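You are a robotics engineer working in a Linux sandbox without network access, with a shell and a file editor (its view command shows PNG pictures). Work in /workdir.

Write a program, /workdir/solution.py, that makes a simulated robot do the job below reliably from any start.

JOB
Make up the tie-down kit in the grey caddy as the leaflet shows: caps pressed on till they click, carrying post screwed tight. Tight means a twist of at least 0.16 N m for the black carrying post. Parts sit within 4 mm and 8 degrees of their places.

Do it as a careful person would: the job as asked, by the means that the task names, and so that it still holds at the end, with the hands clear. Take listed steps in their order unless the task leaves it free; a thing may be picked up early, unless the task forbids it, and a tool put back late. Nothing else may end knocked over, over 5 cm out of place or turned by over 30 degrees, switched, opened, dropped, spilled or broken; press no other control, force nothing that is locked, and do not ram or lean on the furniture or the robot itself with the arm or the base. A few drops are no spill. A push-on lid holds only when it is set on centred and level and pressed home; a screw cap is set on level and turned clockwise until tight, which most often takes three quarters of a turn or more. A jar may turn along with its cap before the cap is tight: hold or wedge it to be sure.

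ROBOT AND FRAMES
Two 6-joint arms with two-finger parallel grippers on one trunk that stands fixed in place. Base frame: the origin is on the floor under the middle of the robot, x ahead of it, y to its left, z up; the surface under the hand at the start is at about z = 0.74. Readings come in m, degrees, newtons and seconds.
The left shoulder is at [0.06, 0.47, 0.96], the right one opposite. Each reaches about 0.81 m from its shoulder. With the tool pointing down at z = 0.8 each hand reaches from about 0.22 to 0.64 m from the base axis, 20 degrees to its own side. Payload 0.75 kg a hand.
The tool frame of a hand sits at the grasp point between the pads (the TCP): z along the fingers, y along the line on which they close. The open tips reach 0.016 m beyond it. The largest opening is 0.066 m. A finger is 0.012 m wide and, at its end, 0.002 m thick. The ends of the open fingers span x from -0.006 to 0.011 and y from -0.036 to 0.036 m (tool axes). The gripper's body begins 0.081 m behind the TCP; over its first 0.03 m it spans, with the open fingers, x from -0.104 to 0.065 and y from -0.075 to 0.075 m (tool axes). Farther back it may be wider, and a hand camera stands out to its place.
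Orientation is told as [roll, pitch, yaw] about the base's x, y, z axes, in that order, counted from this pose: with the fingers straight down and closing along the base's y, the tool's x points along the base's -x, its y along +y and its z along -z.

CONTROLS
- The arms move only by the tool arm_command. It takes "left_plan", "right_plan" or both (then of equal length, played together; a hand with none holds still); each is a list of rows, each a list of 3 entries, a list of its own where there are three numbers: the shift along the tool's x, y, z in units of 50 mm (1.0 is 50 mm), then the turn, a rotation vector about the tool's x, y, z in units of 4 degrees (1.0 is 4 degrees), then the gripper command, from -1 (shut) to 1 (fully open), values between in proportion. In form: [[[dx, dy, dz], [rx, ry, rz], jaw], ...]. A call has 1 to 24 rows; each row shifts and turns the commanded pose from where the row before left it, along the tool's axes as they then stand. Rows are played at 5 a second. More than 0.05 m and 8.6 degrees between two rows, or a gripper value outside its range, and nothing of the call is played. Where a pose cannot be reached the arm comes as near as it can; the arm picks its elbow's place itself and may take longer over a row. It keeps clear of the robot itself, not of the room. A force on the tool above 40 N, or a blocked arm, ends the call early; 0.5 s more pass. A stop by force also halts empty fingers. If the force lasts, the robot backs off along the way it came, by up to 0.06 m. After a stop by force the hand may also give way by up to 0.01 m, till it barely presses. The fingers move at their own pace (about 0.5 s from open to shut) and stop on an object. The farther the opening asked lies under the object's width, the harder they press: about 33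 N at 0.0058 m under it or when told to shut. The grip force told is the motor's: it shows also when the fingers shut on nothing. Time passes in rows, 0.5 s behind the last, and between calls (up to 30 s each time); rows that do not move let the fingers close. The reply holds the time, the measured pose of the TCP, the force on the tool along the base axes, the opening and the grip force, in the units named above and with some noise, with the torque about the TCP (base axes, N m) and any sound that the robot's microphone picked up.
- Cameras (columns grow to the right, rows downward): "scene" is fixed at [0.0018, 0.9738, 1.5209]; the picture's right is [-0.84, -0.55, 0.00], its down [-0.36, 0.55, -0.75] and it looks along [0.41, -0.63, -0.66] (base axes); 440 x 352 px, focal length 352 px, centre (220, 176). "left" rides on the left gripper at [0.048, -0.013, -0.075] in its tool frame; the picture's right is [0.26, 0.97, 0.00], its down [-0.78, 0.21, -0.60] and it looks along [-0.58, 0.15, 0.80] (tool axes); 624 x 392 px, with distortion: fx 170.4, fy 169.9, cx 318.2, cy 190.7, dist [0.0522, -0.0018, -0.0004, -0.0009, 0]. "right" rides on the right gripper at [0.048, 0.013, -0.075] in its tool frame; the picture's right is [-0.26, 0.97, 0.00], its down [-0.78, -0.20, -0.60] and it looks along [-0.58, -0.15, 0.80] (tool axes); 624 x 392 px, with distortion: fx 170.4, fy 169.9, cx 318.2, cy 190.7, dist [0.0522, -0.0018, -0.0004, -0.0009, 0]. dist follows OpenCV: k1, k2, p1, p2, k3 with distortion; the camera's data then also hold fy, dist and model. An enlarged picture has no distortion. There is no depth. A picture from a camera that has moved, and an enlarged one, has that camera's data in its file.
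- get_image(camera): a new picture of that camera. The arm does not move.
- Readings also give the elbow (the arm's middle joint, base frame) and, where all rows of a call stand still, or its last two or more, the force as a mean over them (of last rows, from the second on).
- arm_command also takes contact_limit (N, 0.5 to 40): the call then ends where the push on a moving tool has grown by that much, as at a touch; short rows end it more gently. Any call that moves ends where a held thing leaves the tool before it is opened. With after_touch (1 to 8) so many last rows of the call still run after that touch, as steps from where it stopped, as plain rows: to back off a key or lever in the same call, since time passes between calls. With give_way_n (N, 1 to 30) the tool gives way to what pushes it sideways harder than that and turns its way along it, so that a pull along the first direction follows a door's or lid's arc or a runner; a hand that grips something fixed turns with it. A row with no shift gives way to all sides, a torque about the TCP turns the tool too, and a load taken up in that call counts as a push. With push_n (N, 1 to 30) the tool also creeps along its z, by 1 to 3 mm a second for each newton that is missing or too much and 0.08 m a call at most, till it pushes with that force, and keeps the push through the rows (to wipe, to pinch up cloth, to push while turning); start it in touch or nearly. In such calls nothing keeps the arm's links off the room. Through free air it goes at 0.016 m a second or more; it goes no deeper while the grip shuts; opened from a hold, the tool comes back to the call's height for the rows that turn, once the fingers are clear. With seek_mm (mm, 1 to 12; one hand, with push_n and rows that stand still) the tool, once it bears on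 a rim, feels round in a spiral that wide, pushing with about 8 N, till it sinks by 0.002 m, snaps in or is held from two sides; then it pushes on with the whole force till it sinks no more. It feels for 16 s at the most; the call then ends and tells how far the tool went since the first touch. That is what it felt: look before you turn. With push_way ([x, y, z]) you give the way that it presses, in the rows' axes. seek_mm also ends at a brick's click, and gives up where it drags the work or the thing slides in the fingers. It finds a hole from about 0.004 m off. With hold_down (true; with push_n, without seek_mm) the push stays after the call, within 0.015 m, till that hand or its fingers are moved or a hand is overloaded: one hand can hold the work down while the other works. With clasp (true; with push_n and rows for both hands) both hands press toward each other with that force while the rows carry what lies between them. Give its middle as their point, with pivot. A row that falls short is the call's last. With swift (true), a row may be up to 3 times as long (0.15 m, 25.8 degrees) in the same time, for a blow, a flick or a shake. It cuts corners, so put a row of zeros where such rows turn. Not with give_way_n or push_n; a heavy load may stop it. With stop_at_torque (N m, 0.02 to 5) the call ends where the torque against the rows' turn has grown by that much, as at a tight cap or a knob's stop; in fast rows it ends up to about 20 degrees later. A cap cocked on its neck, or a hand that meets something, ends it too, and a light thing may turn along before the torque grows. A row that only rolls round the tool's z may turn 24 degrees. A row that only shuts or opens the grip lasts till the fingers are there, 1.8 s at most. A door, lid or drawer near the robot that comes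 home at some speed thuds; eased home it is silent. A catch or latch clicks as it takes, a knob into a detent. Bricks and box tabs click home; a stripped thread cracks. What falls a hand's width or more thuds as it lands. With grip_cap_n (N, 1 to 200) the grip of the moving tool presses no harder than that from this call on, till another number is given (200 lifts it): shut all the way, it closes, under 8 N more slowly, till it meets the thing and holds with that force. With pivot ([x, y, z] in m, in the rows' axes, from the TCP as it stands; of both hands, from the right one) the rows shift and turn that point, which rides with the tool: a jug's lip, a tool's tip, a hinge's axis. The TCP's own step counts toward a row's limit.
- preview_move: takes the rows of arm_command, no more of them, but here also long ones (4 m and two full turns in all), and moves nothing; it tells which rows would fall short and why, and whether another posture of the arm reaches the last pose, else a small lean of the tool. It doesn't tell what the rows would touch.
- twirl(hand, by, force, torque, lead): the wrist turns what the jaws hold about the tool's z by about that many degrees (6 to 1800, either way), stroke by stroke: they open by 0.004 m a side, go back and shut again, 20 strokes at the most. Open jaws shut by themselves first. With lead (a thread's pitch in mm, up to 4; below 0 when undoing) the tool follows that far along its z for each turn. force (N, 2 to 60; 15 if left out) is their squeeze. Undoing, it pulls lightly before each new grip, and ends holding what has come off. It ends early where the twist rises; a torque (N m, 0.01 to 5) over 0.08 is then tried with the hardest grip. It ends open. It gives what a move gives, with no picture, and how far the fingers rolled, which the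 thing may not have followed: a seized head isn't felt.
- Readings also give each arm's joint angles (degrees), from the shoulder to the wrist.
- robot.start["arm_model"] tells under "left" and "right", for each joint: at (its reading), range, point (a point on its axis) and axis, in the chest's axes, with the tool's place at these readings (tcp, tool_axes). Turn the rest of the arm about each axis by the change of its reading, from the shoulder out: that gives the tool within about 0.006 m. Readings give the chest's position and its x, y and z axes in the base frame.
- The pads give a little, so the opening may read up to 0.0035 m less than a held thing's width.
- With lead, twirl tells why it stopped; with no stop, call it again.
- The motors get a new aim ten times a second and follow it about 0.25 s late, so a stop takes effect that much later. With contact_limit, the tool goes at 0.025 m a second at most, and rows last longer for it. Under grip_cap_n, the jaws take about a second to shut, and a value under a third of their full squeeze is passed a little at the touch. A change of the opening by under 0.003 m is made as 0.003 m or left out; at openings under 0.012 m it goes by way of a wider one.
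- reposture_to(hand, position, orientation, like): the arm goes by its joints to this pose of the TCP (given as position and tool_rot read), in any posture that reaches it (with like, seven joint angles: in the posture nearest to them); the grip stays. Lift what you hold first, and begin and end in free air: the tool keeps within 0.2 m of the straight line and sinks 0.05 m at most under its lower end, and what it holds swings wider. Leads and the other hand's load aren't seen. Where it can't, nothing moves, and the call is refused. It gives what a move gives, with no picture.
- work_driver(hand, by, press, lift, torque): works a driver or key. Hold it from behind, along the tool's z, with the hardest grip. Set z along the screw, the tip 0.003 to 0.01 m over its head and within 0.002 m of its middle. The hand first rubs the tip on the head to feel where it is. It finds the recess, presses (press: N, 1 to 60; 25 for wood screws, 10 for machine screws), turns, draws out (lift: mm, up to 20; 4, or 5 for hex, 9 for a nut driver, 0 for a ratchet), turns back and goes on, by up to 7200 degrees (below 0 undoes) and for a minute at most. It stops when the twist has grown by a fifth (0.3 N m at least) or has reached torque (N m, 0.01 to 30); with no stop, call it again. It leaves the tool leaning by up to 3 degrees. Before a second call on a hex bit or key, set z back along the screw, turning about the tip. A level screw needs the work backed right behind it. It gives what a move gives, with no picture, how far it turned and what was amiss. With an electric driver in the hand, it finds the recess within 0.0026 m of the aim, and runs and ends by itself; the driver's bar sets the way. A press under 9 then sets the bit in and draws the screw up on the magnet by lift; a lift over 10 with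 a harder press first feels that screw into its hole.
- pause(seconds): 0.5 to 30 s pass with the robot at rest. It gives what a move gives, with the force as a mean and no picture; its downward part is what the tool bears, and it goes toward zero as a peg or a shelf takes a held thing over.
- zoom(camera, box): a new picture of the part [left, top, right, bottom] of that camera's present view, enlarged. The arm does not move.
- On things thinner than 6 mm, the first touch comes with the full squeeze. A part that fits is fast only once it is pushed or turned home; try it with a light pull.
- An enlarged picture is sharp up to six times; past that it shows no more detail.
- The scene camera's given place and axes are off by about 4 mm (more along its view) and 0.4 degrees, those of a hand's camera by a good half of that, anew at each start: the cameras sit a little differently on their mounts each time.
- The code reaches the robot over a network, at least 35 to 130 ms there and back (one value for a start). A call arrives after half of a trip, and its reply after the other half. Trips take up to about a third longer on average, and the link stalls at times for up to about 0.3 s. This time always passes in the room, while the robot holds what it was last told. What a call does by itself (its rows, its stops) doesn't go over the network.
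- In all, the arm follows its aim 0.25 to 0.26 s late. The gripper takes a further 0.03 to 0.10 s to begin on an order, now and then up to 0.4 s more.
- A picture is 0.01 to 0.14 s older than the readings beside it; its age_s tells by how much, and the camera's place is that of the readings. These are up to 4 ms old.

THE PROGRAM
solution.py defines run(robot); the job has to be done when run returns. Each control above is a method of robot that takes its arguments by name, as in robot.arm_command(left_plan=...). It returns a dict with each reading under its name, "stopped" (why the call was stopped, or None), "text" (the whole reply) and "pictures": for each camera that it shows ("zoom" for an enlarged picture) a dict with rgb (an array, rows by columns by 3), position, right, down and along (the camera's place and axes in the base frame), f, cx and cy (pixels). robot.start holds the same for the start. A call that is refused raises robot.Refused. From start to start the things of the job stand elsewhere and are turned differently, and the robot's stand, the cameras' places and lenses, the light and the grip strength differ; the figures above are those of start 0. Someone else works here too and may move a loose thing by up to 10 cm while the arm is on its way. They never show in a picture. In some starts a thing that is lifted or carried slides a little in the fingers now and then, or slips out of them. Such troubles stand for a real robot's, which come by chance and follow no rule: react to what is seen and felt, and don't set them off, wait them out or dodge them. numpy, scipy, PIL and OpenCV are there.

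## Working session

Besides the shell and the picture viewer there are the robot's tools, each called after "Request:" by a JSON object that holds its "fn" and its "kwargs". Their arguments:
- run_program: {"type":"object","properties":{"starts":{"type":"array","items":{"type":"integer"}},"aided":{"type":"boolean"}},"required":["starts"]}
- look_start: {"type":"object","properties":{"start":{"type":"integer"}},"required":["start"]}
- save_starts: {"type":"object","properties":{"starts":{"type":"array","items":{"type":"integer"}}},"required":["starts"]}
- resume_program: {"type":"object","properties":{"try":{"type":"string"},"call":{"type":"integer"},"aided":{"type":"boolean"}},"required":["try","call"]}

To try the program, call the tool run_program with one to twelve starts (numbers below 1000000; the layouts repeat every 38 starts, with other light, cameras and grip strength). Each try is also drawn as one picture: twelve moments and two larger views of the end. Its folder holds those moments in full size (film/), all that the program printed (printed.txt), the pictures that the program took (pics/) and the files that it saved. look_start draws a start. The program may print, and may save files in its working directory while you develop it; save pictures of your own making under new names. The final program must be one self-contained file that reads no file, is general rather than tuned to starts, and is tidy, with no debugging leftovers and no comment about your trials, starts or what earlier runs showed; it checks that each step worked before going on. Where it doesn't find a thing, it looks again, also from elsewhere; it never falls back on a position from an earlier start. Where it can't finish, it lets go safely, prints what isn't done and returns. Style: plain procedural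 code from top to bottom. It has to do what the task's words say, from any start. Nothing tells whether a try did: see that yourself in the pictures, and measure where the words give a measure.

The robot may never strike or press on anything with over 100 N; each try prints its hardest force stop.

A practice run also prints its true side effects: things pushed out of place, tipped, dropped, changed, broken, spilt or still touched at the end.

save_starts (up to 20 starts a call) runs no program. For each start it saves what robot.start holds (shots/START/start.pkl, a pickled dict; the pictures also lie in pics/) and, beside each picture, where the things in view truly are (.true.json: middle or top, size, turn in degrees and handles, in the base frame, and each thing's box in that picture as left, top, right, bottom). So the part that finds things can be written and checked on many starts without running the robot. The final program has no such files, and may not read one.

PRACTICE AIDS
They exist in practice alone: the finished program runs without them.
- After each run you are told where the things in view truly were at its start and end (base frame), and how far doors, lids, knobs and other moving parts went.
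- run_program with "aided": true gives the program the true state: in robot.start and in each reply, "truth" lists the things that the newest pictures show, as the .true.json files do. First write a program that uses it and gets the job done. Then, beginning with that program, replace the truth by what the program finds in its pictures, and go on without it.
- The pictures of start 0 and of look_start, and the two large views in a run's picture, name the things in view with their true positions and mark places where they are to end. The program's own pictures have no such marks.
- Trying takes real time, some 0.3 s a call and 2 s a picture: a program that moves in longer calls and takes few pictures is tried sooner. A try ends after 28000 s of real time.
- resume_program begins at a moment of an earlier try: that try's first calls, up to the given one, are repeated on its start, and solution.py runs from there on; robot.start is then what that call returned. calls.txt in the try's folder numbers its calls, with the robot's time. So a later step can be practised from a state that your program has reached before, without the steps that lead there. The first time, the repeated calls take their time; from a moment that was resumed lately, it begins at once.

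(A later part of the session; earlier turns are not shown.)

```bash
cd /workdir && cat src/50* src/60*
```

```text
# ---------------------------------------------------------------- pictures, the caddy and the arms' errors

GRID = 0.004
ORIGIN = np.array([0.0, -0.8])
PLACES = np.stack(np.meshgrid(np.arange(250), np.arange(500), indexing="ij"), -1) * GRID + ORIGIN
ERROR_SPREAD = np.r_[np.array([2, 2, 3]) * MM, np.array([0.5, 1, 1, 2, 2, 4]) * DEG, spread(1.5, 0.8)]
SLOTS = {"left": np.r_[0:15, 30:33], "right": np.r_[15:33]}

loose = []
seated = []


def given_pose(pic):
    T = shift(*pic["position"])
    T[:3, :3] = Rotation.from_matrix(np.stack([pic["right"], pic["down"], pic["along"]], 1)).as_matrix()
    return T


def look(hand, point=None, zoom=1.0):
    """A picture without distortion from a hand's camera, enlarged round a point of the room."""
    arm = arms[hand]
    half = np.array(arm["lens"]["rgb"].shape[1::-1]) / 2
    middle = half
    if point is not None:
        X = apply(inv(tool(hand) @ arm["mount"]), np.asarray(point))
        middle = pixels(arm["lens"], X * [1, 1, 1 / (1 + 0.05 * (X[0] ** 2 + X[1] ** 2) / X[2] ** 2)])
    middle = np.clip(middle, half / zoom, 2 * half - half / zoom)
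    box = [int(round(v)) for v in np.r_[middle - half / zoom, middle + half / zoom]]
    pic = dict(cell["robot"].zoom(camera=hand, box=box)["pictures"]["zoom"], hand=hand, gap=arm["gap"], load=arm["load"])
    pic["q"] = arm["q"] = backward(hand, given_pose(pic) @ inv(arm["given mount"]))
    pic["smooth"] = cv2.GaussianBlur(pic["rgb"].astype(np.float32), (0, 0), 0.7)
    return pic


def camera(pic):
    return true_tool(pic["hand"], pic["q"]) @ arms[pic["hand"]]["mount"]


def hidden(pic, things=(), with_load=True):
    """What the hand's fingers and their load hide, and these things, each given as (kind, pose in the room)."""
    hand, view = inv(arms[pic["hand"]]["mount"]), inv(camera(pic))
    mask = paint(pic, blank(pic), finger_solids(pic["gap"]), hand)
    if with_load and pic["load"]:
        paint(pic, mask, SOLIDS[pic["load"]["kind"]], hand @ pic["load"]["held"])
    for kind, pose in things:
        paint(pic, mask, SOLIDS[kind], view @ pose)
    return grown(mask, 2 + int(pic["f"] / 130))


def screened(pic, kind, T):
    """What the fingers and the things on the map of heights hide of a part at the pose T (camera frame)."""
    C, mask = camera(pic), blank(pic)
    points, u, _ = edges(pic, PATTERNS[kind], T, mask)
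    X = apply(C @ T, points)[:, None]
    sight = X + (C[:3, 3] - X) * np.linspace(0.03, 0.8, 80)[:, None]
    behind = (sight[..., 2] - TABLE < height_at("heights", sight) - 2 * MM).any(1)
    mask[tuple(np.round(u[behind, ::-1]).astype(int).T)] = 1
    return grown(mask, 7) | hidden(pic, with_load=False)


def in_caddy(caddy):
    return [(kind, caddy @ seat) for kind, seat in seated]


def colours(pic):
    """Masks of the mat and of what may be each kind of part, by their colours against the mat's."""
    if "colours" not in pic:
        r, g, b = np.moveaxis(np.log((pic["smooth"] + 8) / (arms[pic["hand"]]["mat"] + 8)), -1, 0)
        red, blue = r - g, b - g
        mat = (np.abs(red) < 0.1) & (np.abs(blue) < 0.1) & (g > -0.75)
        plain = ~mat & (np.abs(red - 0.15) < 0.25) & (np.abs(blue - 0.1) < 0.25)
        dark = plain & (g < -0.55)
        pic["colours"] = {"mat": mat, "buckle": plain, "guard": dark, "post": dark, "black": plain & (g < -1.15),
                          "guard top": plain & (red > 0.13), "blue": blue > 0.42,
                          "hook": (red > 0.5) & (blue > -0.18), "cap": (red > 0.6) & (blue <= -0.18),
                          "yellow": (red > 0.15) & (red <= 0.6) & (blue < -0.4)}
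    return pic["colours"]


def mat_colour(pics):
    rgb = np.vstack([pic["smooth"][::3, ::3].reshape(-1, 3) for pic in pics])
    return np.median(rgb[(rgb[:, 1] > 1.1 * rgb[:, 0]) & (rgb[:, 1] > 1.03 * rgb[:, 2]) & (rgb[:, 1] > 50)], 0)


def lifted(pic, mask, points):
    """A picture's mask at points of the room; 0 outside the view."""
    X = apply(inv(camera(pic)), points)
    u = np.clip(pixels(pic, X), -10, 2000).astype(np.float32)
    return cv2.remap(mask.astype(np.float32), u[..., 0], u[..., 1], cv2.INTER_LINEAR) * (X[..., 2] > 0.01)


def on_table(pic, u, height=0.0):
    C = camera(pic)
    ray = rays(pic, np.asarray(u, float)) @ C[:3, :3].T
    return C[:3, 3] + ray * (TABLE + height - C[2, 3]) / np.minimum(ray[..., 2:], -0.01)


def mat_votes(pics):
    """For each place of the table's plane: how many pictures show it, and how many show bare mat there."""
    points = np.dstack([PLACES, np.full(PLACES.shape[:2], TABLE)])
    shown, bare = np.zeros((2,) + PLACES.shape[:2], np.float32)
    for pic in pics:
        clear = hidden(pic) == 0
        shown += lifted(pic, clear, points)
        bare += lifted(pic, clear & colours(pic)["mat"], points)
    return shown, bare


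def calibrate_fingers(pics):
    """Moves the camera's place on its hand to where the fingertips show in these pictures."""
    arm = arms[pics[0]["hand"]]
    moves = []
    for pic in pics:
        solids, T = finger_solids(pic["gap"]), inv(arm["given mount"])
        cover = grown(paint(pic, blank(pic), solids[2:], T), int(pic["f"] / 12))
        T, found, _ = fit(pic, "finger", T, cover, spread(2.5, 0.05), (12, 8, 5, 3, 2), pattern=(solids[:2], marks(1)))
        if found > 0.5:
            moves.append(inv(T)[:3, 3] - arm["given mount"][:3, 3])
    if moves:
        arm["mount"] = shift(*np.median(moves, 0)) @ arm["given mount"]


def caddy_pose():
    x, y, yaw = cell["state"][30:]
    return flat(x, y, TABLE, yaw)


def doubt_caddy(mm, degrees):
    cell["covariance"][30:, 30:] += np.diag([mm * MM, mm * MM, degrees * DEG]) ** 2


def expected_caddy(pic, x):
    """The caddy in the camera's frame for a guess of this arm's errors and of the caddy's place, and its slopes."""
    def pose(v):
        return inv(true_tool(pic["hand"], pic["q"], v[:15]) @ arms[pic["hand"]]["mount"]) @ flat(v[15], v[16], TABLE, v[17])
    T = pose(x)
    return T, np.array([offset(T, pose(x + step)) for step in np.eye(18) * 1e-5]).T / 1e-5


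def learn(pic, T, info):
    """A Kalman step on the arms' errors and the caddy's place. A sighting that doesn't agree is turned down."""
    slots, start, P = SLOTS[pic["hand"]], cell["state"], cell["covariance"]
    noise = adjoint(inv(T)) * spread(0.6, 0.2)
    noise = noise @ noise.T + 2 * inv(info + np.diag(spread(50, 10) ** -2))
    x = start
    for _ in range(3):
        expected, H = expected_caddy(pic, x[slots])
        miss = offset(expected, T) + H @ (x - start)[slots]
        S = H @ P[np.ix_(slots, slots)] @ H.T + noise
        gain = P[:, slots] @ H.T @ inv(S)
        x = start + gain @ miss
    if miss @ inv(S) @ miss > 40:
        return False
    cell["state"][:], cell["covariance"] = x, P - gain @ S @ gain.T
    return True


def sight_caddy(pic, pose, rough, things=()):
    """Fits the caddy near a pose of the room; returns it in the camera's frame, the share found and the information."""
    view = inv(camera(pic))
    cover = hidden(pic, in_caddy(pose) + list(things))
    about_lens = shift(*inv(view @ pose)[:3, 3])
    if not rough:
        sigma = np.r_[4 * MM, 4 * MM, 1.2 * MM, 0.35 * DEG, 0.35 * DEG, 1.5 * DEG]
        return fit(pic, "caddy", view @ pose, cover, sigma, (10, 6, 4, 2.5, 2), about_lens)
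    poses = [view @ pose @ spin(2, turn * DEG) for turn in range(-8, 9, 2)]
    shifts = grid(1.5 * norm((view @ pose)[:3, 3]) / pic["f"], *[(view[:3, axis], -0.035, 0.035) for axis in (0, 1)])
    T = scan(pic, "caddy", poses, shifts, cover, 1.5)[0]
    return fit(pic, "caddy", T, cover, spread(20, 4), (12, 8, 6, 4, 2.5, 2))


def locate_caddy(pics):
    """Searches wide pictures for a patch of the caddy's size with mat round it, and fits the caddy there."""
    shown, bare = mat_votes(pics)
    filled = (shown - 2 * bare) / (shown + 0.2)
    best = (-np.inf,)
    for yaw in np.arange(0, 180, 4) * DEG:
        spots = np.abs((np.indices((111, 111)).transpose(1, 2, 0) - 55) * GRID @ spin(2, yaw)[:2, :2])
        beyond = (spots - [0.162, 0.102]).max(2)
        inside, rim = (beyond < 0) & (beyond > -0.04), (beyond > 0.006) & (beyond < 0.03)
        scores = cv2.filter2D(filled, -1, (inside / inside.sum() - rim / rim.sum()).astype(np.float32),
                              borderType=cv2.BORDER_CONSTANT)
        best = max(best, (scores.max(), *PLACES.reshape(-1, 2)[scores.argmax()], yaw))
    _, x, y, yaw = best
    options = []
    for pose in (flat(x, y, TABLE, yaw), flat(x, y, TABLE, yaw + np.pi)):
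        shares = [lifted(pic, hidden(pic) == 0, apply(pose, CADDY_POINTS)[None]).mean() for pic in pics]
        sightings = [(pics[n], *sight_caddy(pics[n], pose, True)) for n in np.argsort(shares)[::-1][:2] if shares[n] > 0.35]
        options.append((sum(s[2] for s in sightings), pose, sightings))
    _, pose, sightings = max(options, key=lambda option: option[0])
    good = [s for s in sightings if s[2] > 0.45]
    if not good:
        return False
    cell["state"][30:] = x, y, np.arctan2(pose[1, 0], pose[0, 0])
    doubt_caddy(40, 10)
    return any([learn(pic, T, info) for pic, T, _, info in good])


# ---------------------------------------------------------------- loose parts

def recognise(pic, place, kinds):
    """Matches outlines against the colours near a place of the table; returns the best score, kind and pose."""
    C = camera(pic)
    ahead = (place - C[:3, 3]) / norm(place - C[:3, 3])
    V = C @ nudge(np.r_[0, 0, 0, Rotation.align_vectors([C[:3, :3].T @ ahead], [[0, 0, 1]])[0].as_rotvec()])
    wide = {"f": norm(place - C[:3, 3]) / (1.5 * MM), "cx": 65, "cy": 65}
    narrow = dict(wide, cx=45, cy=45)
    points = apply(V, rays(wide, np.indices((130, 130))[::-1].transpose(1, 2, 0)))
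    best = (0.0, None, None)
    for kind in kinds:
        own = lifted(pic, colours(pic)[kind] & pic["clear"], points)
        beside = own
        if kind in PLAIN:
            beside = lifted(pic, ~colours(pic)["mat"] & pic["clear"], points)
        if kind == "buckle":
            own = own - 0.4 * lifted(pic, colours(pic)["black"] & pic["clear"], points)
        for rest in RESTS[kind]:
            is_round = kind in ROUND + ("post",) and rest[2, 2] > 0.9
            for yaw in [0] if is_round else np.arange(0, 180 if kind == "buckle" else 360, 10) * DEG:
                pose = flat(place[0], place[1], TABLE, yaw) @ rest
                body = paint(narrow, np.zeros((90, 90), np.uint8), SOLIDS[kind], inv(V) @ pose)
                rim = grown(body, 4) - grown(body, 1)
                scores = (cv2.matchTemplate(own, body / np.float32(body.sum()), cv2.TM_CCORR)
                          - cv2.matchTemplate(beside, rim / np.float32(rim.sum()), cv2.TM_CCORR))
                if scores.max() > best[0]:
                    row, column = np.unravel_index(scores.argmax(), scores.shape)
                    ray = V[:3, :3] @ rays(narrow, np.array([column, row]) + 24.5)
                    there = C[:3, 3] + ray * (place[2] - C[2, 3]) / ray[2]
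                    best = (scores.max(), kind, shift(*there - place) @ pose)
    return best


def centre(kind, pose):
    points = np.vstack(SOLIDS[kind])
    return apply(pose, (points.min(0) + points.max(0)) / 2)


def parts_in(pic):
    """The loose parts that a picture shows on the table."""
    caddy = caddy_pose()
    pic["clear"] = hidden(pic, [("caddy", caddy)] + in_caddy(caddy)) == 0
    lens, found = camera(pic)[:3, 3], []
    for kinds in (["hook"], ["blue"], ["yellow"], ["cap"], PLAIN):
        for _ in range(2):
            rest = colours(pic)[kinds[0]] & pic["clear"]
            rest = rest & (hidden(pic, [(part["kind"], part["pose"]) for part in found]) == 0)
            rest = cv2.morphologyEx(rest.astype(np.uint8), cv2.MORPH_OPEN, np.ones((2, 2), np.uint8))
            before = len(found)
            for stats, middle in list(zip(*cv2.connectedComponentsWithStats(rest)[2:]))[1:]:
                place = on_table(pic, middle, 0.012)
                depth = (place - lens) @ camera(pic)[:3, 2]
                grain = depth / pic["f"] * np.sqrt(depth / norm(place - lens))
                if not (2e-4 < stats[4] * grain ** 2 < 8e-3 and grain < 0.003 and map_value("table", place)):
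                    continue
                score, kind, pose = recognise(pic, place, kinds)
                if score > 0.55 and all(norm(centre(kind, pose) - centre(p["kind"], p["pose"])) > 0.02 for p in found):
                    found.append({"kind": kind, "pose": pose, "score": score - 60 * grain})
            if len(found) == before:
                break
    return found


def forget(part):
    loose[:] = [other for other in loose if other is not part]


def note_parts(pic):
    """Adds what a picture shows to the list of loose parts, and strikes out those where it shows bare mat."""
    found = parts_in(pic)
    for part in list(loose):
        middle = centre(part["kind"], part["pose"])
        points = np.vstack([apply(part["pose"], solid).mean(0) for solid in SOLIDS[part["kind"]]] + [middle])
        points = points[:, None] + (np.indices((3, 3, 1)).reshape(3, -1).T - [1, 1, 0]) * 4 * MM
        if lifted(pic, colours(pic)["mat"] & pic["clear"], points).mean() > 0.95 and norm(middle - camera(pic)[:3, 3]) < 0.45:
            forget(part)
    for part in found:
        rivals = [other for other in loose
                  if norm(centre(other["kind"], other["pose"]) - centre(part["kind"], part["pose"])) < 0.033]
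        if all(part["score"] > other["score"] for other in rivals):
            for other in rivals:
                forget(other)
            loose.append(part)


def lever_first(pic, T):
    """Whether a buckle fitted at T lies the other way round: its slot's end differs in colour from the lever."""
    ends = []
    for y in (0, 15, -15):
        points = np.array([[(x, y + along, 12) for x in range(-8, 9, 2)] for along in range(-4, 5)]) * MM
        r, g, b = np.log(sample(pic["smooth"], pixels(pic, apply(T, points))).reshape(-1, 3).T + 8)
        ends.append(np.stack([3 * (r - g), 3 * (b - g), g], 1))
    lever = np.median(ends[0], 0)
    return norm(ends[1] - lever, axis=1).mean() < norm(ends[2] - lever, axis=1).mean()


def laid_flat(kind, pose):
    """The nearest pose in which the part rests on the table."""
    rest = max(RESTS[kind], key=lambda rest: rest[2, :3] @ pose[2, :3])
    turn = (pose @ inv(rest))[:2, :2]
    level = flat(0, 0, TABLE, np.arctan2(turn[1, 0] - turn[0, 1], turn[0, 0] + turn[1, 1])) @ rest
    return shift(*(centre(kind, pose) - centre(kind, level))[:2], 0) @ level


def inspect(hand, part):
    """A loose part's pose as this hand finds it in a close picture; None if it isn't where it was."""
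    pic = look(hand, centre(part["kind"], part["pose"]), 1.9)
    pic["clear"] = hidden(pic, [("caddy", caddy_pose())]) == 0
    kind = "guard top" if part["kind"] == "guard" else part["kind"]
    place = centre(kind, part["pose"])
    score, _, pose = recognise(pic, place, [kind])
    if score > 0.2 and norm(centre(kind, pose) - place) > 0.02:
        place = centre(kind, pose)
        score, _, pose = recognise(pic, place, [kind])
    if score < 0.35 or kind in PLAIN and score < recognise(pic, place, PLAIN)[0] - 0.08:
        return None
    view, cover = inv(camera(pic)), hidden(pic)
    sigma = np.r_[5 * MM, 5 * MM, 1.5 * MM, 0.5 * DEG, 0.5 * DEG, 8 * DEG]
    fits = []
    for start in pose @ spin(2, np.array([0, 15, 30] if kind == "post" else [0]) * DEG):
        level = inv(start) @ shift(*centre(kind, start))
        fits.append(fit(pic, kind, view @ start, cover, sigma, (10, 7, 4, 2.5, 2), level))
    T, found, _ = max(fits, key=lambda result: result[1])
    if kind == "buckle" and lever_first(pic, T):
        T, found, _ = fit(pic, kind, T @ spin(2, np.pi), cover, sigma, (6, 4, 2.5, 2), level)
    part.update(pose=laid_flat(kind, camera(pic) @ T), score=max(score, found))
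    return camera(pic) @ T if found > 0.25 and score + found > 0.9 else None


def map_value(name, points):
    index = np.clip(np.round((points[..., :2] - ORIGIN) / GRID).astype(int), 0, np.array(PLACES.shape[:2]) - 1)
    return cell[name][index[..., 0], index[..., 1]]


def map_table(pics):
    """The table is the hull of the bare mat; what stands on it, or beyond it, is in the hands' way."""
    bare = cv2.morphologyEx((mat_votes(pics)[1] > 0.8).astype(np.uint8), cv2.MORPH_OPEN, np.ones((3, 3), np.uint8))
    _, labels, stats, _ = cv2.connectedComponentsWithStats(bare)
    cell["bare"] = (stats[labels, 4] > 300) & (labels > 0)
    hull = cv2.convexHull(cv2.findNonZero(cell["bare"].astype(np.uint8)))
    cell["table"] = cv2.fillConvexPoly(np.zeros_like(bare), hull, 1)

# ---------------------------------------------------------------- room for the hands, and the choice of grasps

PINCH = np.array([3, 0, 12]) * MM
TIP = np.array([[-4, 0, 16], [10, 0, 16]]) * MM
TILTS = (0, 10, 20, 28, 35, 42, 49, 56)
STEEP = TILTS[3:]
BLOCKED = 100.0


def grasps(x, y, z, toe, yaws, width, cost=0.0, tilts=TILTS, final=True):
    """Ways to pinch a point of a part, with the fingertips no lower than toe; the tool leans about the closing line.

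    A grasp that isn't final only serves to bring the part to a better place on the table.
    """
    found = []
    for yaw in yaws:
        for tilt in sorted({sign * tilt for tilt in tilts for sign in (-1, 1)}):
            G = flat(x * MM, y * MM, z * MM, yaw * DEG) @ spin(1, tilt * DEG) @ DOWN @ shift(*-PINCH)
            G = raised(G, max(0, toe * MM - apply(G, TIP)[:, 2].min()))
            found.append({"pose": G, "width": width * MM, "cost": cost, "final": final})
    return found


GRASPS = {
    "buckle": (grasps(0, -2, 7, 2.5, (90, -90), 34)
               + grasps(12, 0, 6, 2, (0, 180), 46, 2.0) + grasps(-12, 0, 6, 2, (0, 180), 46, 2.0)
               + grasps(0, 0, 7, 2.5, (65, 115, -65, -115), 38, 8.0, STEEP, False)),
    "hook": (grasps(-5, -4.2, 4, 0.7, (-28, 152), 8) + grasps(-11, -1, 4, 0.7, (-28, 152), 8, 0.1)
             + grasps(25.5, 0, 4, 0.7, (0, 180, 18, 198), 44, 1.2) + grasps(-34, 0, 4, 0.7, (15, 195, 45, 225), 28, 1.8)
             + [grasp for a in (-20, 10, 35) for grasp in grasps(25.5 + 18 * np.cos(a * DEG), 18 * np.sin(a * DEG), 4, 0.7,
                                                                 (a + 90, a - 90), 8.5, 3.0, STEEP, False)]),
    "blue": grasps(0, 0, 11, 5, (0,), 54),
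    "yellow": grasps(0, 0, 11, 5, (0,), 54),
    "cap": grasps(0, 0, 7, 2.5, (0,), 30),
    "guard": (grasps(-4, 19, 33, 26, (180,), 4) + grasps(19, -4, 33, 26, (-90,), 4)
              + grasps(-4, 19, 33, 26, (0,), 4, 1.2) + grasps(19, -4, 33, 26, (90,), 4, 1.2)
              + grasps(-4, 19, 33, 26, (155, 205, 25, -25), 6, 8.0, STEEP, False)
              + grasps(19, -4, 33, 26, (-65, -115, 65, 115), 6, 8.0, STEEP, False)),
    "post": (grasps(-3, 0, 87, 0, (0,), 39.5, 0.0, (0,))
             + grasps(0, 0, 90, 0, (0,), 39.5, 0.0, (20, 30, 38, 45, 52, 60, 75, 90, 105, 120, 135), False)),
    "caddy": [grasp for side in (-1, 1) for along in np.linspace(-1, 1, 9)
              for grasp in grasps(105 * along, 98 * side, 18, 11, (0, 180), 4, 0.0, TILTS[:5])
              + grasps(158 * side, 48 * along, 18, 11, (90, -90), 4, 0.0, TILTS[:5])],
}
TURNS = {kind: spin(2, np.arange(0, 360, 15 if kind in ROUND + ("post",) else 360) * DEG) for kind in GRASPS}


def wide_gap(width):
    return np.minimum(OPEN, width + 13 * MM)


def easy_gap(width):
    return np.maximum(width + 5 * MM, 14 * MM)


def hand_outline():
    """Points on the underside of a shut hand, in the tool frame, and which way each moves as the fingers open."""
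    fingers = [(x, side * y, 16 - back, side)
               for back in (0, 4, 8, 13, 19, 26, 34, 43, 58, 84) for side in (-1, 1)
               for x in np.linspace(max(-22, -4 - 0.31 * back), min(27, 10 + 0.25 * back), 4)
               for y in (min(0.09 * back, 5), min(27, 2 + 0.43 * back))]
    body = [(x, y, z, 0) for x0, x1, half, z in ((-22, 22, 75, -81), (35, 65, 28, -74), (-104, -40, 36, -100), (-104, -104, 36, -150))
            for x in np.linspace(x0, x1, 5) for y in np.linspace(-half, half, half // 6)]
    points = np.unique(np.array(fingers + body), axis=0)
    return points[:, :3] * MM, points[:, 3:] * [0, 0.5, 0]


HAND_POINTS, OPENING = hand_outline()


def draw_heights(skip=None):
    """Maps, to the millimetre, how high the known things stand, and how deep each place lies in unknown ground."""
    caddy = caddy_pose()
    pieces = [(apply(pose, solid), 1) for kind, pose in [("caddy", caddy)] + in_caddy(caddy) for solid in SOLIDS[kind]]
    pieces += [(apply(part["pose"], np.vstack(SOLIDS[part["kind"]])), 7) for part in loose if part is not skip]
    heights = np.zeros((1000, 2000), np.float32)
    for points, margin in sorted(pieces, key=lambda piece: piece[0][:, 2].max()):
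        hull = cv2.convexHull(np.round((points[:, :2] - ORIGIN) / MM)[:, ::-1].astype(np.int32))
        cv2.fillConvexPoly(heights, hull, points[:, 2].max() - TABLE)
        cv2.polylines(heights, [hull], True, points[:, 2].max() - TABLE, margin)
    heights[:175] = 0.095
    cell["heights"] = heights
    cell["near"] = cv2.dilate(heights, cv2.getStructuringElement(cv2.MORPH_ELLIPSE, (9, 9)))
    cell["around"] = cv2.dilate(heights, np.ones((37, 37), np.uint8))
    cell["unknown"] = cv2.distanceTransform((~cell["bare"]).astype(np.uint8), cv2.DIST_L2, 3) * GRID


def height_at(name, points):
    index = np.clip(np.round((points[..., :2] - ORIGIN) / MM).astype(int), 0, [999, 1999])
    return cell[name][index[..., 0], index[..., 1]]


def placed(poses, points):
    return points @ np.swapaxes(poses[..., :3, :3], -1, -2) + poses[..., None, :3, 3]


def overhang(X):
    """A cost for reaching over ground that was never seen bare; the robot's own side of the table is known."""
    depth = map_value("unknown", X) * (X[..., 0] > 0.24)
    slack = np.clip((X[..., 2] - TABLE - 0.07) * 0.3, 0, None) + 0.005
    return (np.clip(depth - slack, 0, None).max(-1) / 0.02) ** 1.5


def costs(hand, poses, gap):
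    """How awkward it is to have the tool in each of these poses, with the fingers so far apart."""
    ok = (np.abs(poses[..., 2, 1]) < 0.12) & (poses[..., 2, 2] < -0.25)
    q = joints_for(hand, poses[ok])
    room = np.minimum(leeway(q), leeway(joints_for(hand, raised(poses[ok], 0.04))))
    ok[ok] = room > 0
    q, room = q[room > 0], room[room > 0]
    X = placed(poses[ok], HAND_POINTS + OPENING * np.broadcast_to(gap, ok.shape)[ok][:, None, None])
    body = HAND_POINTS[:, 2] < -0.05
    over = X[..., 2] - TABLE - body * 0.006
    result = np.full(ok.shape, BLOCKED)
    result[ok] = (BLOCKED * (over < height_at("heights", X) - 0.0005).any(-1)
                  + np.minimum((over < height_at("near", X) - 0.003).sum(-1) * 0.2, 1.5)
                  + 0.5 * (over < height_at("around", X) + 0.005)[:, body].any(-1)
                  + overhang(X) + (np.arccos(np.clip(-poses[ok][:, 2, 2], -1, 1)) / (35 * DEG)) ** 2
                  + np.clip(1 - room / (20 * DEG), 0, 1) ** 2 * 1.5 + 0.05 * q[:, 5] ** 2)
    return result


def grasp_costs(kind, poses, gap):
    """The costs by pose of the part, hand, grasp and turn of a round part."""
    held, width, cost = (np.array([[grasp[key]] for grasp in GRASPS[kind]]) for key in ("pose", "width", "cost"))
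    tools = np.array(poses)[:, None, None] @ TURNS[kind] @ held
    return np.stack([costs(hand, tools, gap(width)) + cost / 2 for hand in HANDS], 1)


def free_spots():
    """Bare places of the table, well spread, where a part may be set down in between."""
    taken = ~cell["bare"] | (cell["near"][::4, ::4] > 0)
    room = cv2.distanceTransform((~taken).astype(np.uint8), cv2.DIST_L2, 5) * GRID
    worth = np.minimum(room, 0.085) * (room > 0.052) * (PLACES[..., 0] < 0.62) - 0.03 * np.abs(PLACES[..., 1])
    spots = []
    while len(spots) < 16 and worth.max() > 0:
        spots.append(PLACES.reshape(-1, 2)[worth.argmax()])
        worth[norm(PLACES - spots[-1], axis=2) < 0.05 + 0.25 * abs(spots[-1][1])] = 0
    return spots


def plan(part, seat):
    """The next leg of a part's way to its seat: the cost of the whole way, the hand, the tool's pose on the part
    and the part's pose on the table at the end of this leg (None where it goes straight to its seat)."""
    kind = part["kind"]
    draw_heights(skip=part)
    take = grasp_costs(kind, [part["pose"]], wide_gap)[0]
    finish = grasp_costs(kind, [caddy_pose() @ seat], easy_gap)[0].min(-1)
    finish[:, [not grasp["final"] for grasp in GRASPS[kind]]] = BLOCKED
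    onward, stop = finish, None
    if (take.min(-1) + finish).min() > 3:
        yaws = np.arange(0, 360, 360 if kind in ROUND else 20) * DEG
        stops = [flat(x, y, TABLE, yaw) @ rest for x, y in free_spots() for rest in RESTS[kind]
                 for yaw in (yaws[:1] if kind == "post" and rest[2, 2] > 0.9 else yaws)]
        if stops:
            there = grasp_costs(kind, stops, wide_gap).min(-1)
            via = np.full_like(finish, BLOCKED)
            for _ in range(2):
                ways = there + (there + np.minimum(finish, via)).min((1, 2), keepdims=True) + 2.5
                via = ways.min(0)
            if (take.min(-1) + via).min() < (take.min(-1) + finish).min():
                onward, stop = via, ways.argmin(0)
    total = take + onward[..., None]
    h, g, t = np.unravel_index(total.argmin(), total.shape)
    grasp = dict(GRASPS[kind][g], pose=TURNS[kind][t] @ GRASPS[kind][g]["pose"])
    return total.min(), HANDS[h], grasp, None if stop is None else stops[stop[h, g]]
```

```bash
cd /workdir && cat src/70* src/75*
```

```text
# ---------------------------------------------------------------- getting about and looking round

VIEWS = {"left": ((-25, 0.28, 10), (0, 0.3, 10), (0, 0.5, 20), (-25, 0.52, 20), (-50, 0.55, 15), (-60, 0.35, 10)),
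         "right": ((-20, 0.3, 10), (-20, 0.5, 20), (-42, 0.55, 20), (-60, 0.55, 20), (-55, 0.35, 10))}


def posture(hand, outward, radius, tilt, z=1.0):
    """A pose of the tool in its arm's plane; outward and tilt are in degrees."""
    x, y, _ = shoulder(hand)
    return flat(x, y, z, outward * SIDE[hand] * DEG) @ shift(radius, 0, 0) @ spin(1, -tilt * DEG) @ DOWN


def within_limits(q):
    return np.clip(q, LIMITS[:, 0], LIMITS[:, 1])


def swing(hand, goal, gap=None):
    """Goes by the joints to a pose high above the table, from another one."""
    arms[hand]["parked"] = False
    follow(hand, sweep(hand, arms[hand]["q"], joints_for(hand, goal)), gap)


def travel(hand, goal, gap=None):
    """Lifts the hand and its load over all that stands in the way, and brings it down at the goal."""
    arm = arms[hand]
    points = HAND_POINTS + OPENING * max(arm["gap"], gap or 0)
    if arm["load"]:
        points = np.vstack([points, apply(arm["load"]["held"], np.vstack(SOLIDS[arm["load"]["kind"]])[::3])])
    start, routes = tool(hand), []
    for height in (0.03, 0.06, 0.09, 0.12, 0.16, 0.22):
        ends = [raised(T, max(0, TABLE + height - apply(T, points)[:, 2].min())) for T in (start, goal)]
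        a, b = (within_limits(joints_for(hand, T)) for T in ends)
        t = np.linspace(0, 1, 25)[:, None]
        for tuck in (0, 12 * DEG, 24 * DEG):
            bend = np.array([0, -1, 1.1, 0, -0.1, 0]) * tuck
            X = placed(true_tool(hand, a + (b - a) * t + bend * np.sin(np.pi * t)), points)
            close = (X[..., 2] - TABLE < height_at("around", X) + 0.015).any(-1)
            routes.append((5 * close.sum() + 4 * overhang(X).mean() + 3 * height + tuck, len(routes), ends, a, b, bend))
    _, _, ends, a, b, bend = min(routes)
    across = sweep(hand, a, b)
    across = [q + bend * np.sin(np.pi * norm(q - a) / (norm(b - a) + 1e-9)) for q in across]
    up, down = (line(hand, A, B) if norm(A - B) > 2 * MM else [] for A, B in ((start, ends[0]), (ends[1], goal)))
    arm["parked"] = False
    follow(hand, within_limits(np.array(up + across + down)), gap)


def park(hand):
    if not arms[hand]["parked"]:
        (travel if "heights" in cell else swing)(hand, posture(hand, -5, 0.25, 0, 1.03))
        arms[hand]["parked"] = True


def clear_way_for(hand):
    park(HANDS[1 - HANDS.index(hand)])


def look_round(hand):
    """Wide pictures from high above this hand's half of the table."""
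    clear_way_for(hand)
    pics = []
    for view in VIEWS[hand]:
        (travel if "heights" in cell else swing)(hand, posture(hand, *view), OPEN)
        stay(hand)
        pics.append(look(hand))
        if "mat" not in arms[hand]:
            arms[hand]["tips"].append(look(hand, tool(hand)[:3, 3], 2.2))
    if "mat" not in arms[hand]:
        arms[hand]["mat"] = mat_colour(pics)
        calibrate_fingers(arms[hand]["tips"])
    return pics


def learn_from(pic):
    if lifted(pic, hidden(pic) == 0, apply(caddy_pose(), CADDY_POINTS)[None]).mean() > 0.3:
        T, found, info = sight_caddy(pic, caddy_pose(), True)
        return found > 0.45 and learn(pic, T, info)
    return False


def calibrate(hand):
    """Looks at the caddy from postures like those of the work, to learn how far off this arm's readings are."""
    clear_way_for(hand)
    middle = caddy_pose()[:3, 3]
    x, y = middle[:2] - shoulder(hand)[:2]
    for aside, short, tilt, roll, z in ((0, 0.1, 0, 0, 0.9), (8, 0.04, 10, 70, 0.88), (-8, 0.04, 10, -70, 0.88),
                                        (0, 0.12, 30, 0, 0.88), (0, 0.16, 15, 0, 0.87)):
        outward = (np.arctan2(y, x) / DEG - aside) * SIDE[hand]
        radius = min(np.hypot(x, y) - short, 0.55 + 0.0033 * tilt)
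        goal = posture(hand, outward, radius, tilt, z) @ spin(2, roll * DEG)
        if costs(hand, goal[None], OPEN)[0] < 5:
            travel(hand, goal)
            stay(hand)
            learn_from(look(hand, middle, 1.3))


def survey():
    """Finds the caddy, the loose parts and the bare table."""
    pics = look_round("right") + look_round("left")
    if not locate_caddy(pics):
        raise Trouble("the caddy wasn't found")
    for pic in pics:
        learn_from(pic)
    for hand in HANDS:
        if not arms[hand].get("calibrated"):
            map_table(pics)
            draw_heights()
            calibrate(hand)
            arms[hand]["calibrated"] = True
    map_table(pics)
    loose.clear()
    for pic in pics:
        note_parts(pic)
    for kind, pose in [("caddy", caddy_pose())] + [(part["kind"], part["pose"]) for part in loose]:
        clear_ground(kind, pose)


def clear_ground(kind, pose):
    """Ground that a known thing covers or hides isn't unknown."""
    hull = cv2.convexHull(np.round((apply(pose, np.vstack(SOLIDS[kind]))[:, :2] - ORIGIN) / GRID)[:, ::-1].astype(np.int32))
    cell["bare"] |= (grown(cv2.fillConvexPoly(np.zeros_like(cell["table"]), hull, 1), 5) & cell["table"]) > 0


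def look_near(hand, place):
    """Two wide pictures from above a place of the table, with the hand turned differently."""
    clear_way_for(hand)
    x, y = place[:2] - shoulder(hand)[:2]
    far, pics = np.hypot(x, y), []
    for short, roll in ((0.1, -35), (0.03, 35)):
        radius = np.clip(far - short, 0.22, 0.56)
        tilt = np.clip((far - 0.45) * 100, 0, 25)
        travel(hand, posture(hand, np.arctan2(y, x) / DEG * SIDE[hand], radius, tilt, 0.93) @ spin(2, roll * DEG),
               None if arms[hand]["load"] else OPEN)
        stay(hand)
        pics.append(look(hand))
    return pics


def find_caddy(hand):
    """Finds the caddy again after it has been moved."""
    before = caddy_pose()
    if not locate_caddy(look_near(hand, before[:3, 3])):
        raise Trouble("the caddy wasn't found")
    clear_ground("caddy", caddy_pose())
    draw_heights()

# ---------------------------------------------------------------- taking and setting down

def grip(hand, kind, pose, grasp):
    """Shuts the fingers on a thing at a measured pose."""
    goal = pose @ grasp["pose"]
    top = TABLE + RIM * MM if kind == "caddy" else apply(pose, np.vstack(SOLIDS[kind]))[:, 2].max()
    over = top - apply(goal, TIP)[:, 2].min()
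    move(hand, raised(goal, over + 12 * MM), wide_gap(grasp["width"]))
    align(hand, raised(goal, over + 3 * MM), 1.5 * MM)
    lower(hand, goal)
    stay(hand, 3, 0.0)
    if abs(arms[hand]["gap"] + 1 * MM - grasp["width"]) > (2.5 if grasp["width"] < 0.01 else 4.5) * MM:
        stay(hand, 2, wide_gap(grasp["width"]))
        raise Trouble(f"the grip missed the {kind}")


def pick_up(hand, kind, pose, grasp):
    grip(hand, kind, pose, grasp)
    goal = pose @ grasp["pose"]
    held = inv(grasp["pose"] @ nudge(offset(goal, tool(hand)) * [1, 0, 1, 0, 1, 0]))
    arms[hand]["load"] = {"kind": kind, "held": held, "taken": held, "width": grasp["width"], "gap": arms[hand]["gap"]}
    move(hand, raised(goal, 0.025), step=0.012)


def take(part, seat):
    """Picks a part up for the next leg of its way. Returns the hand and where the leg ends, as plan does."""
    kind, looker = part["kind"], None
    for _ in range(4):
        cost, hand, grasp, stop = plan(part, seat)
        if cost >= BLOCKED:
            break
        lookout = raised(part["pose"] @ grasp["pose"] @ shift(0, 0, -0.03), 0.018)
        near = offset(tool(hand), lookout)
        if looker == hand and norm(near[:3]) < 0.025 and norm(near[3:]) < 25 * DEG:
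            forget(part)
            pick_up(hand, kind, pose, grasp)
            return hand, stop
        clear_way_for(hand)
        draw_heights()
        travel(hand, lookout, OPEN)
        stay(hand)
        looker, pose = hand, inspect(hand, part)
        if pose is None:
            forget(part)
            raise Trouble(f"the {kind} isn't where it was")
    part["score"] -= 0.5
    raise Trouble(f"no way to take the {kind} to its place")


def holding(hand):
    load = arms[hand]["load"]
    return bool(load) and arms[hand]["gap"] > max(load["gap"] - 4 * MM, load["gap"] / 2)


def load_pose(hand):
    return tool(hand) @ arms[hand]["load"]["held"]


def look_at_load(hand, zoom=1.7):
    """A picture of the held part, by which its pose in the fingers is refitted: it may have slid or swung there."""
    arm = arms[hand]
    load = arm["load"]
    stay(hand)
    if not holding(hand):
        raise Trouble(f"the {load['kind']} has left the fingers")
    pic = look(hand, centre(load["kind"], load_pose(hand)), zoom)
    kind = "lever" if load["kind"] == "buckle" else load["kind"]
    pinch = inv(arm["mount"]) @ shift(*PINCH)

    def refit(T, mm, degrees):
        sigma = np.r_[mm * MM, 0.5 * MM, mm * MM, 0.8 * DEG, degrees * DEG, 0.8 * DEG]
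        return fit(pic, kind, T, screened(pic, kind, T), sigma, (8, 5, 3.5, 2.5, 2), inv(T) @ pinch)[:2]

    T, found = refit(inv(arm["mount"]) @ load["taken"], 1.3, 0.5)
    if found < 0.8:
        poses = pinch @ spin(1, np.arange(-36, 37, 4) * DEG) @ inv(pinch) @ inv(arm["mount"]) @ load["taken"]
        shifts = grid(1 * MM, (pinch[:3, 0], -8 * MM, 8 * MM), (pinch[:3, 2], -8 * MM, 14 * MM))
        starts = scan(pic, kind, poses, shifts, hidden(pic, with_load=False), 2.5)[:3] + [T]
        moved, better = max((refit(start, 2, 2.5) for start in starts), key=lambda result: result[1])
        if better > max(found + 0.1, 0.45):
            T = moved
            slid = offset(pinch, T @ inv(load["taken"]) @ arm["mount"] @ pinch) * [1, 0, 1, 0, 1, 0]
            load["taken"] = shift(*PINCH) @ nudge(slid) @ shift(*-PINCH) @ load["taken"]
    load["held"] = arm["mount"] @ T
    return pic


def aim_for(hand, pose):
    """The pose for the held part, turned as suits the arm if it is round, and the cost of holding it there."""
    load = arms[hand]["load"]
    poses = pose @ TURNS[load["kind"]]
    tools = poses @ inv(load["held"])
    cost = costs(hand, raised(tools, 3 * MM), easy_gap(load["width"]))
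    best = (cost + 0.15 * np.abs(joints_for(hand, tools)[:, 5] - arms[hand]["q"][5])).argmin()
    return poses[best], cost[best]


def let_go(hand, rise):
    load = arms[hand]["load"]
    arms[hand]["load"] = None
    stay(hand, 3, easy_gap(load["width"]))
    move(hand, raised(tool(hand), rise), step=0.01)


def set_down(hand, stop):
    """Puts the held part on the table; returns it as a loose part."""
    load = arms[hand]["load"]
    draw_heights()
    pose = aim_for(hand, stop)[0]
    travel(hand, raised(pose, 0.025) @ inv(load["held"]))
    look_at_load(hand)
    move(hand, raised(pose, 0.008) @ inv(load["held"]))
    lower(hand, pose @ inv(load["held"]))
    let_go(hand, 0.04)
    loose.append({"kind": load["kind"], "pose": pose, "score": 1.0})
    return loose[-1]


def put_aside(hand):
    """Sets the held part down on the bare table, where that is easiest."""
    kind, pose = arms[hand]["load"]["kind"], load_pose(hand)
    draw_heights()
    rest = laid_flat(kind, pose)
    rest[:2, 3] -= centre(kind, rest)[:2]
    stops = [flat(x, y, 0, yaw) @ rest for x, y in free_spots() for yaw in np.arange(0, 360, 30) * DEG]
    set_down(hand, min(stops, key=lambda stop: aim_for(hand, stop)[1] + 2 * apart(stop, pose)))
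```

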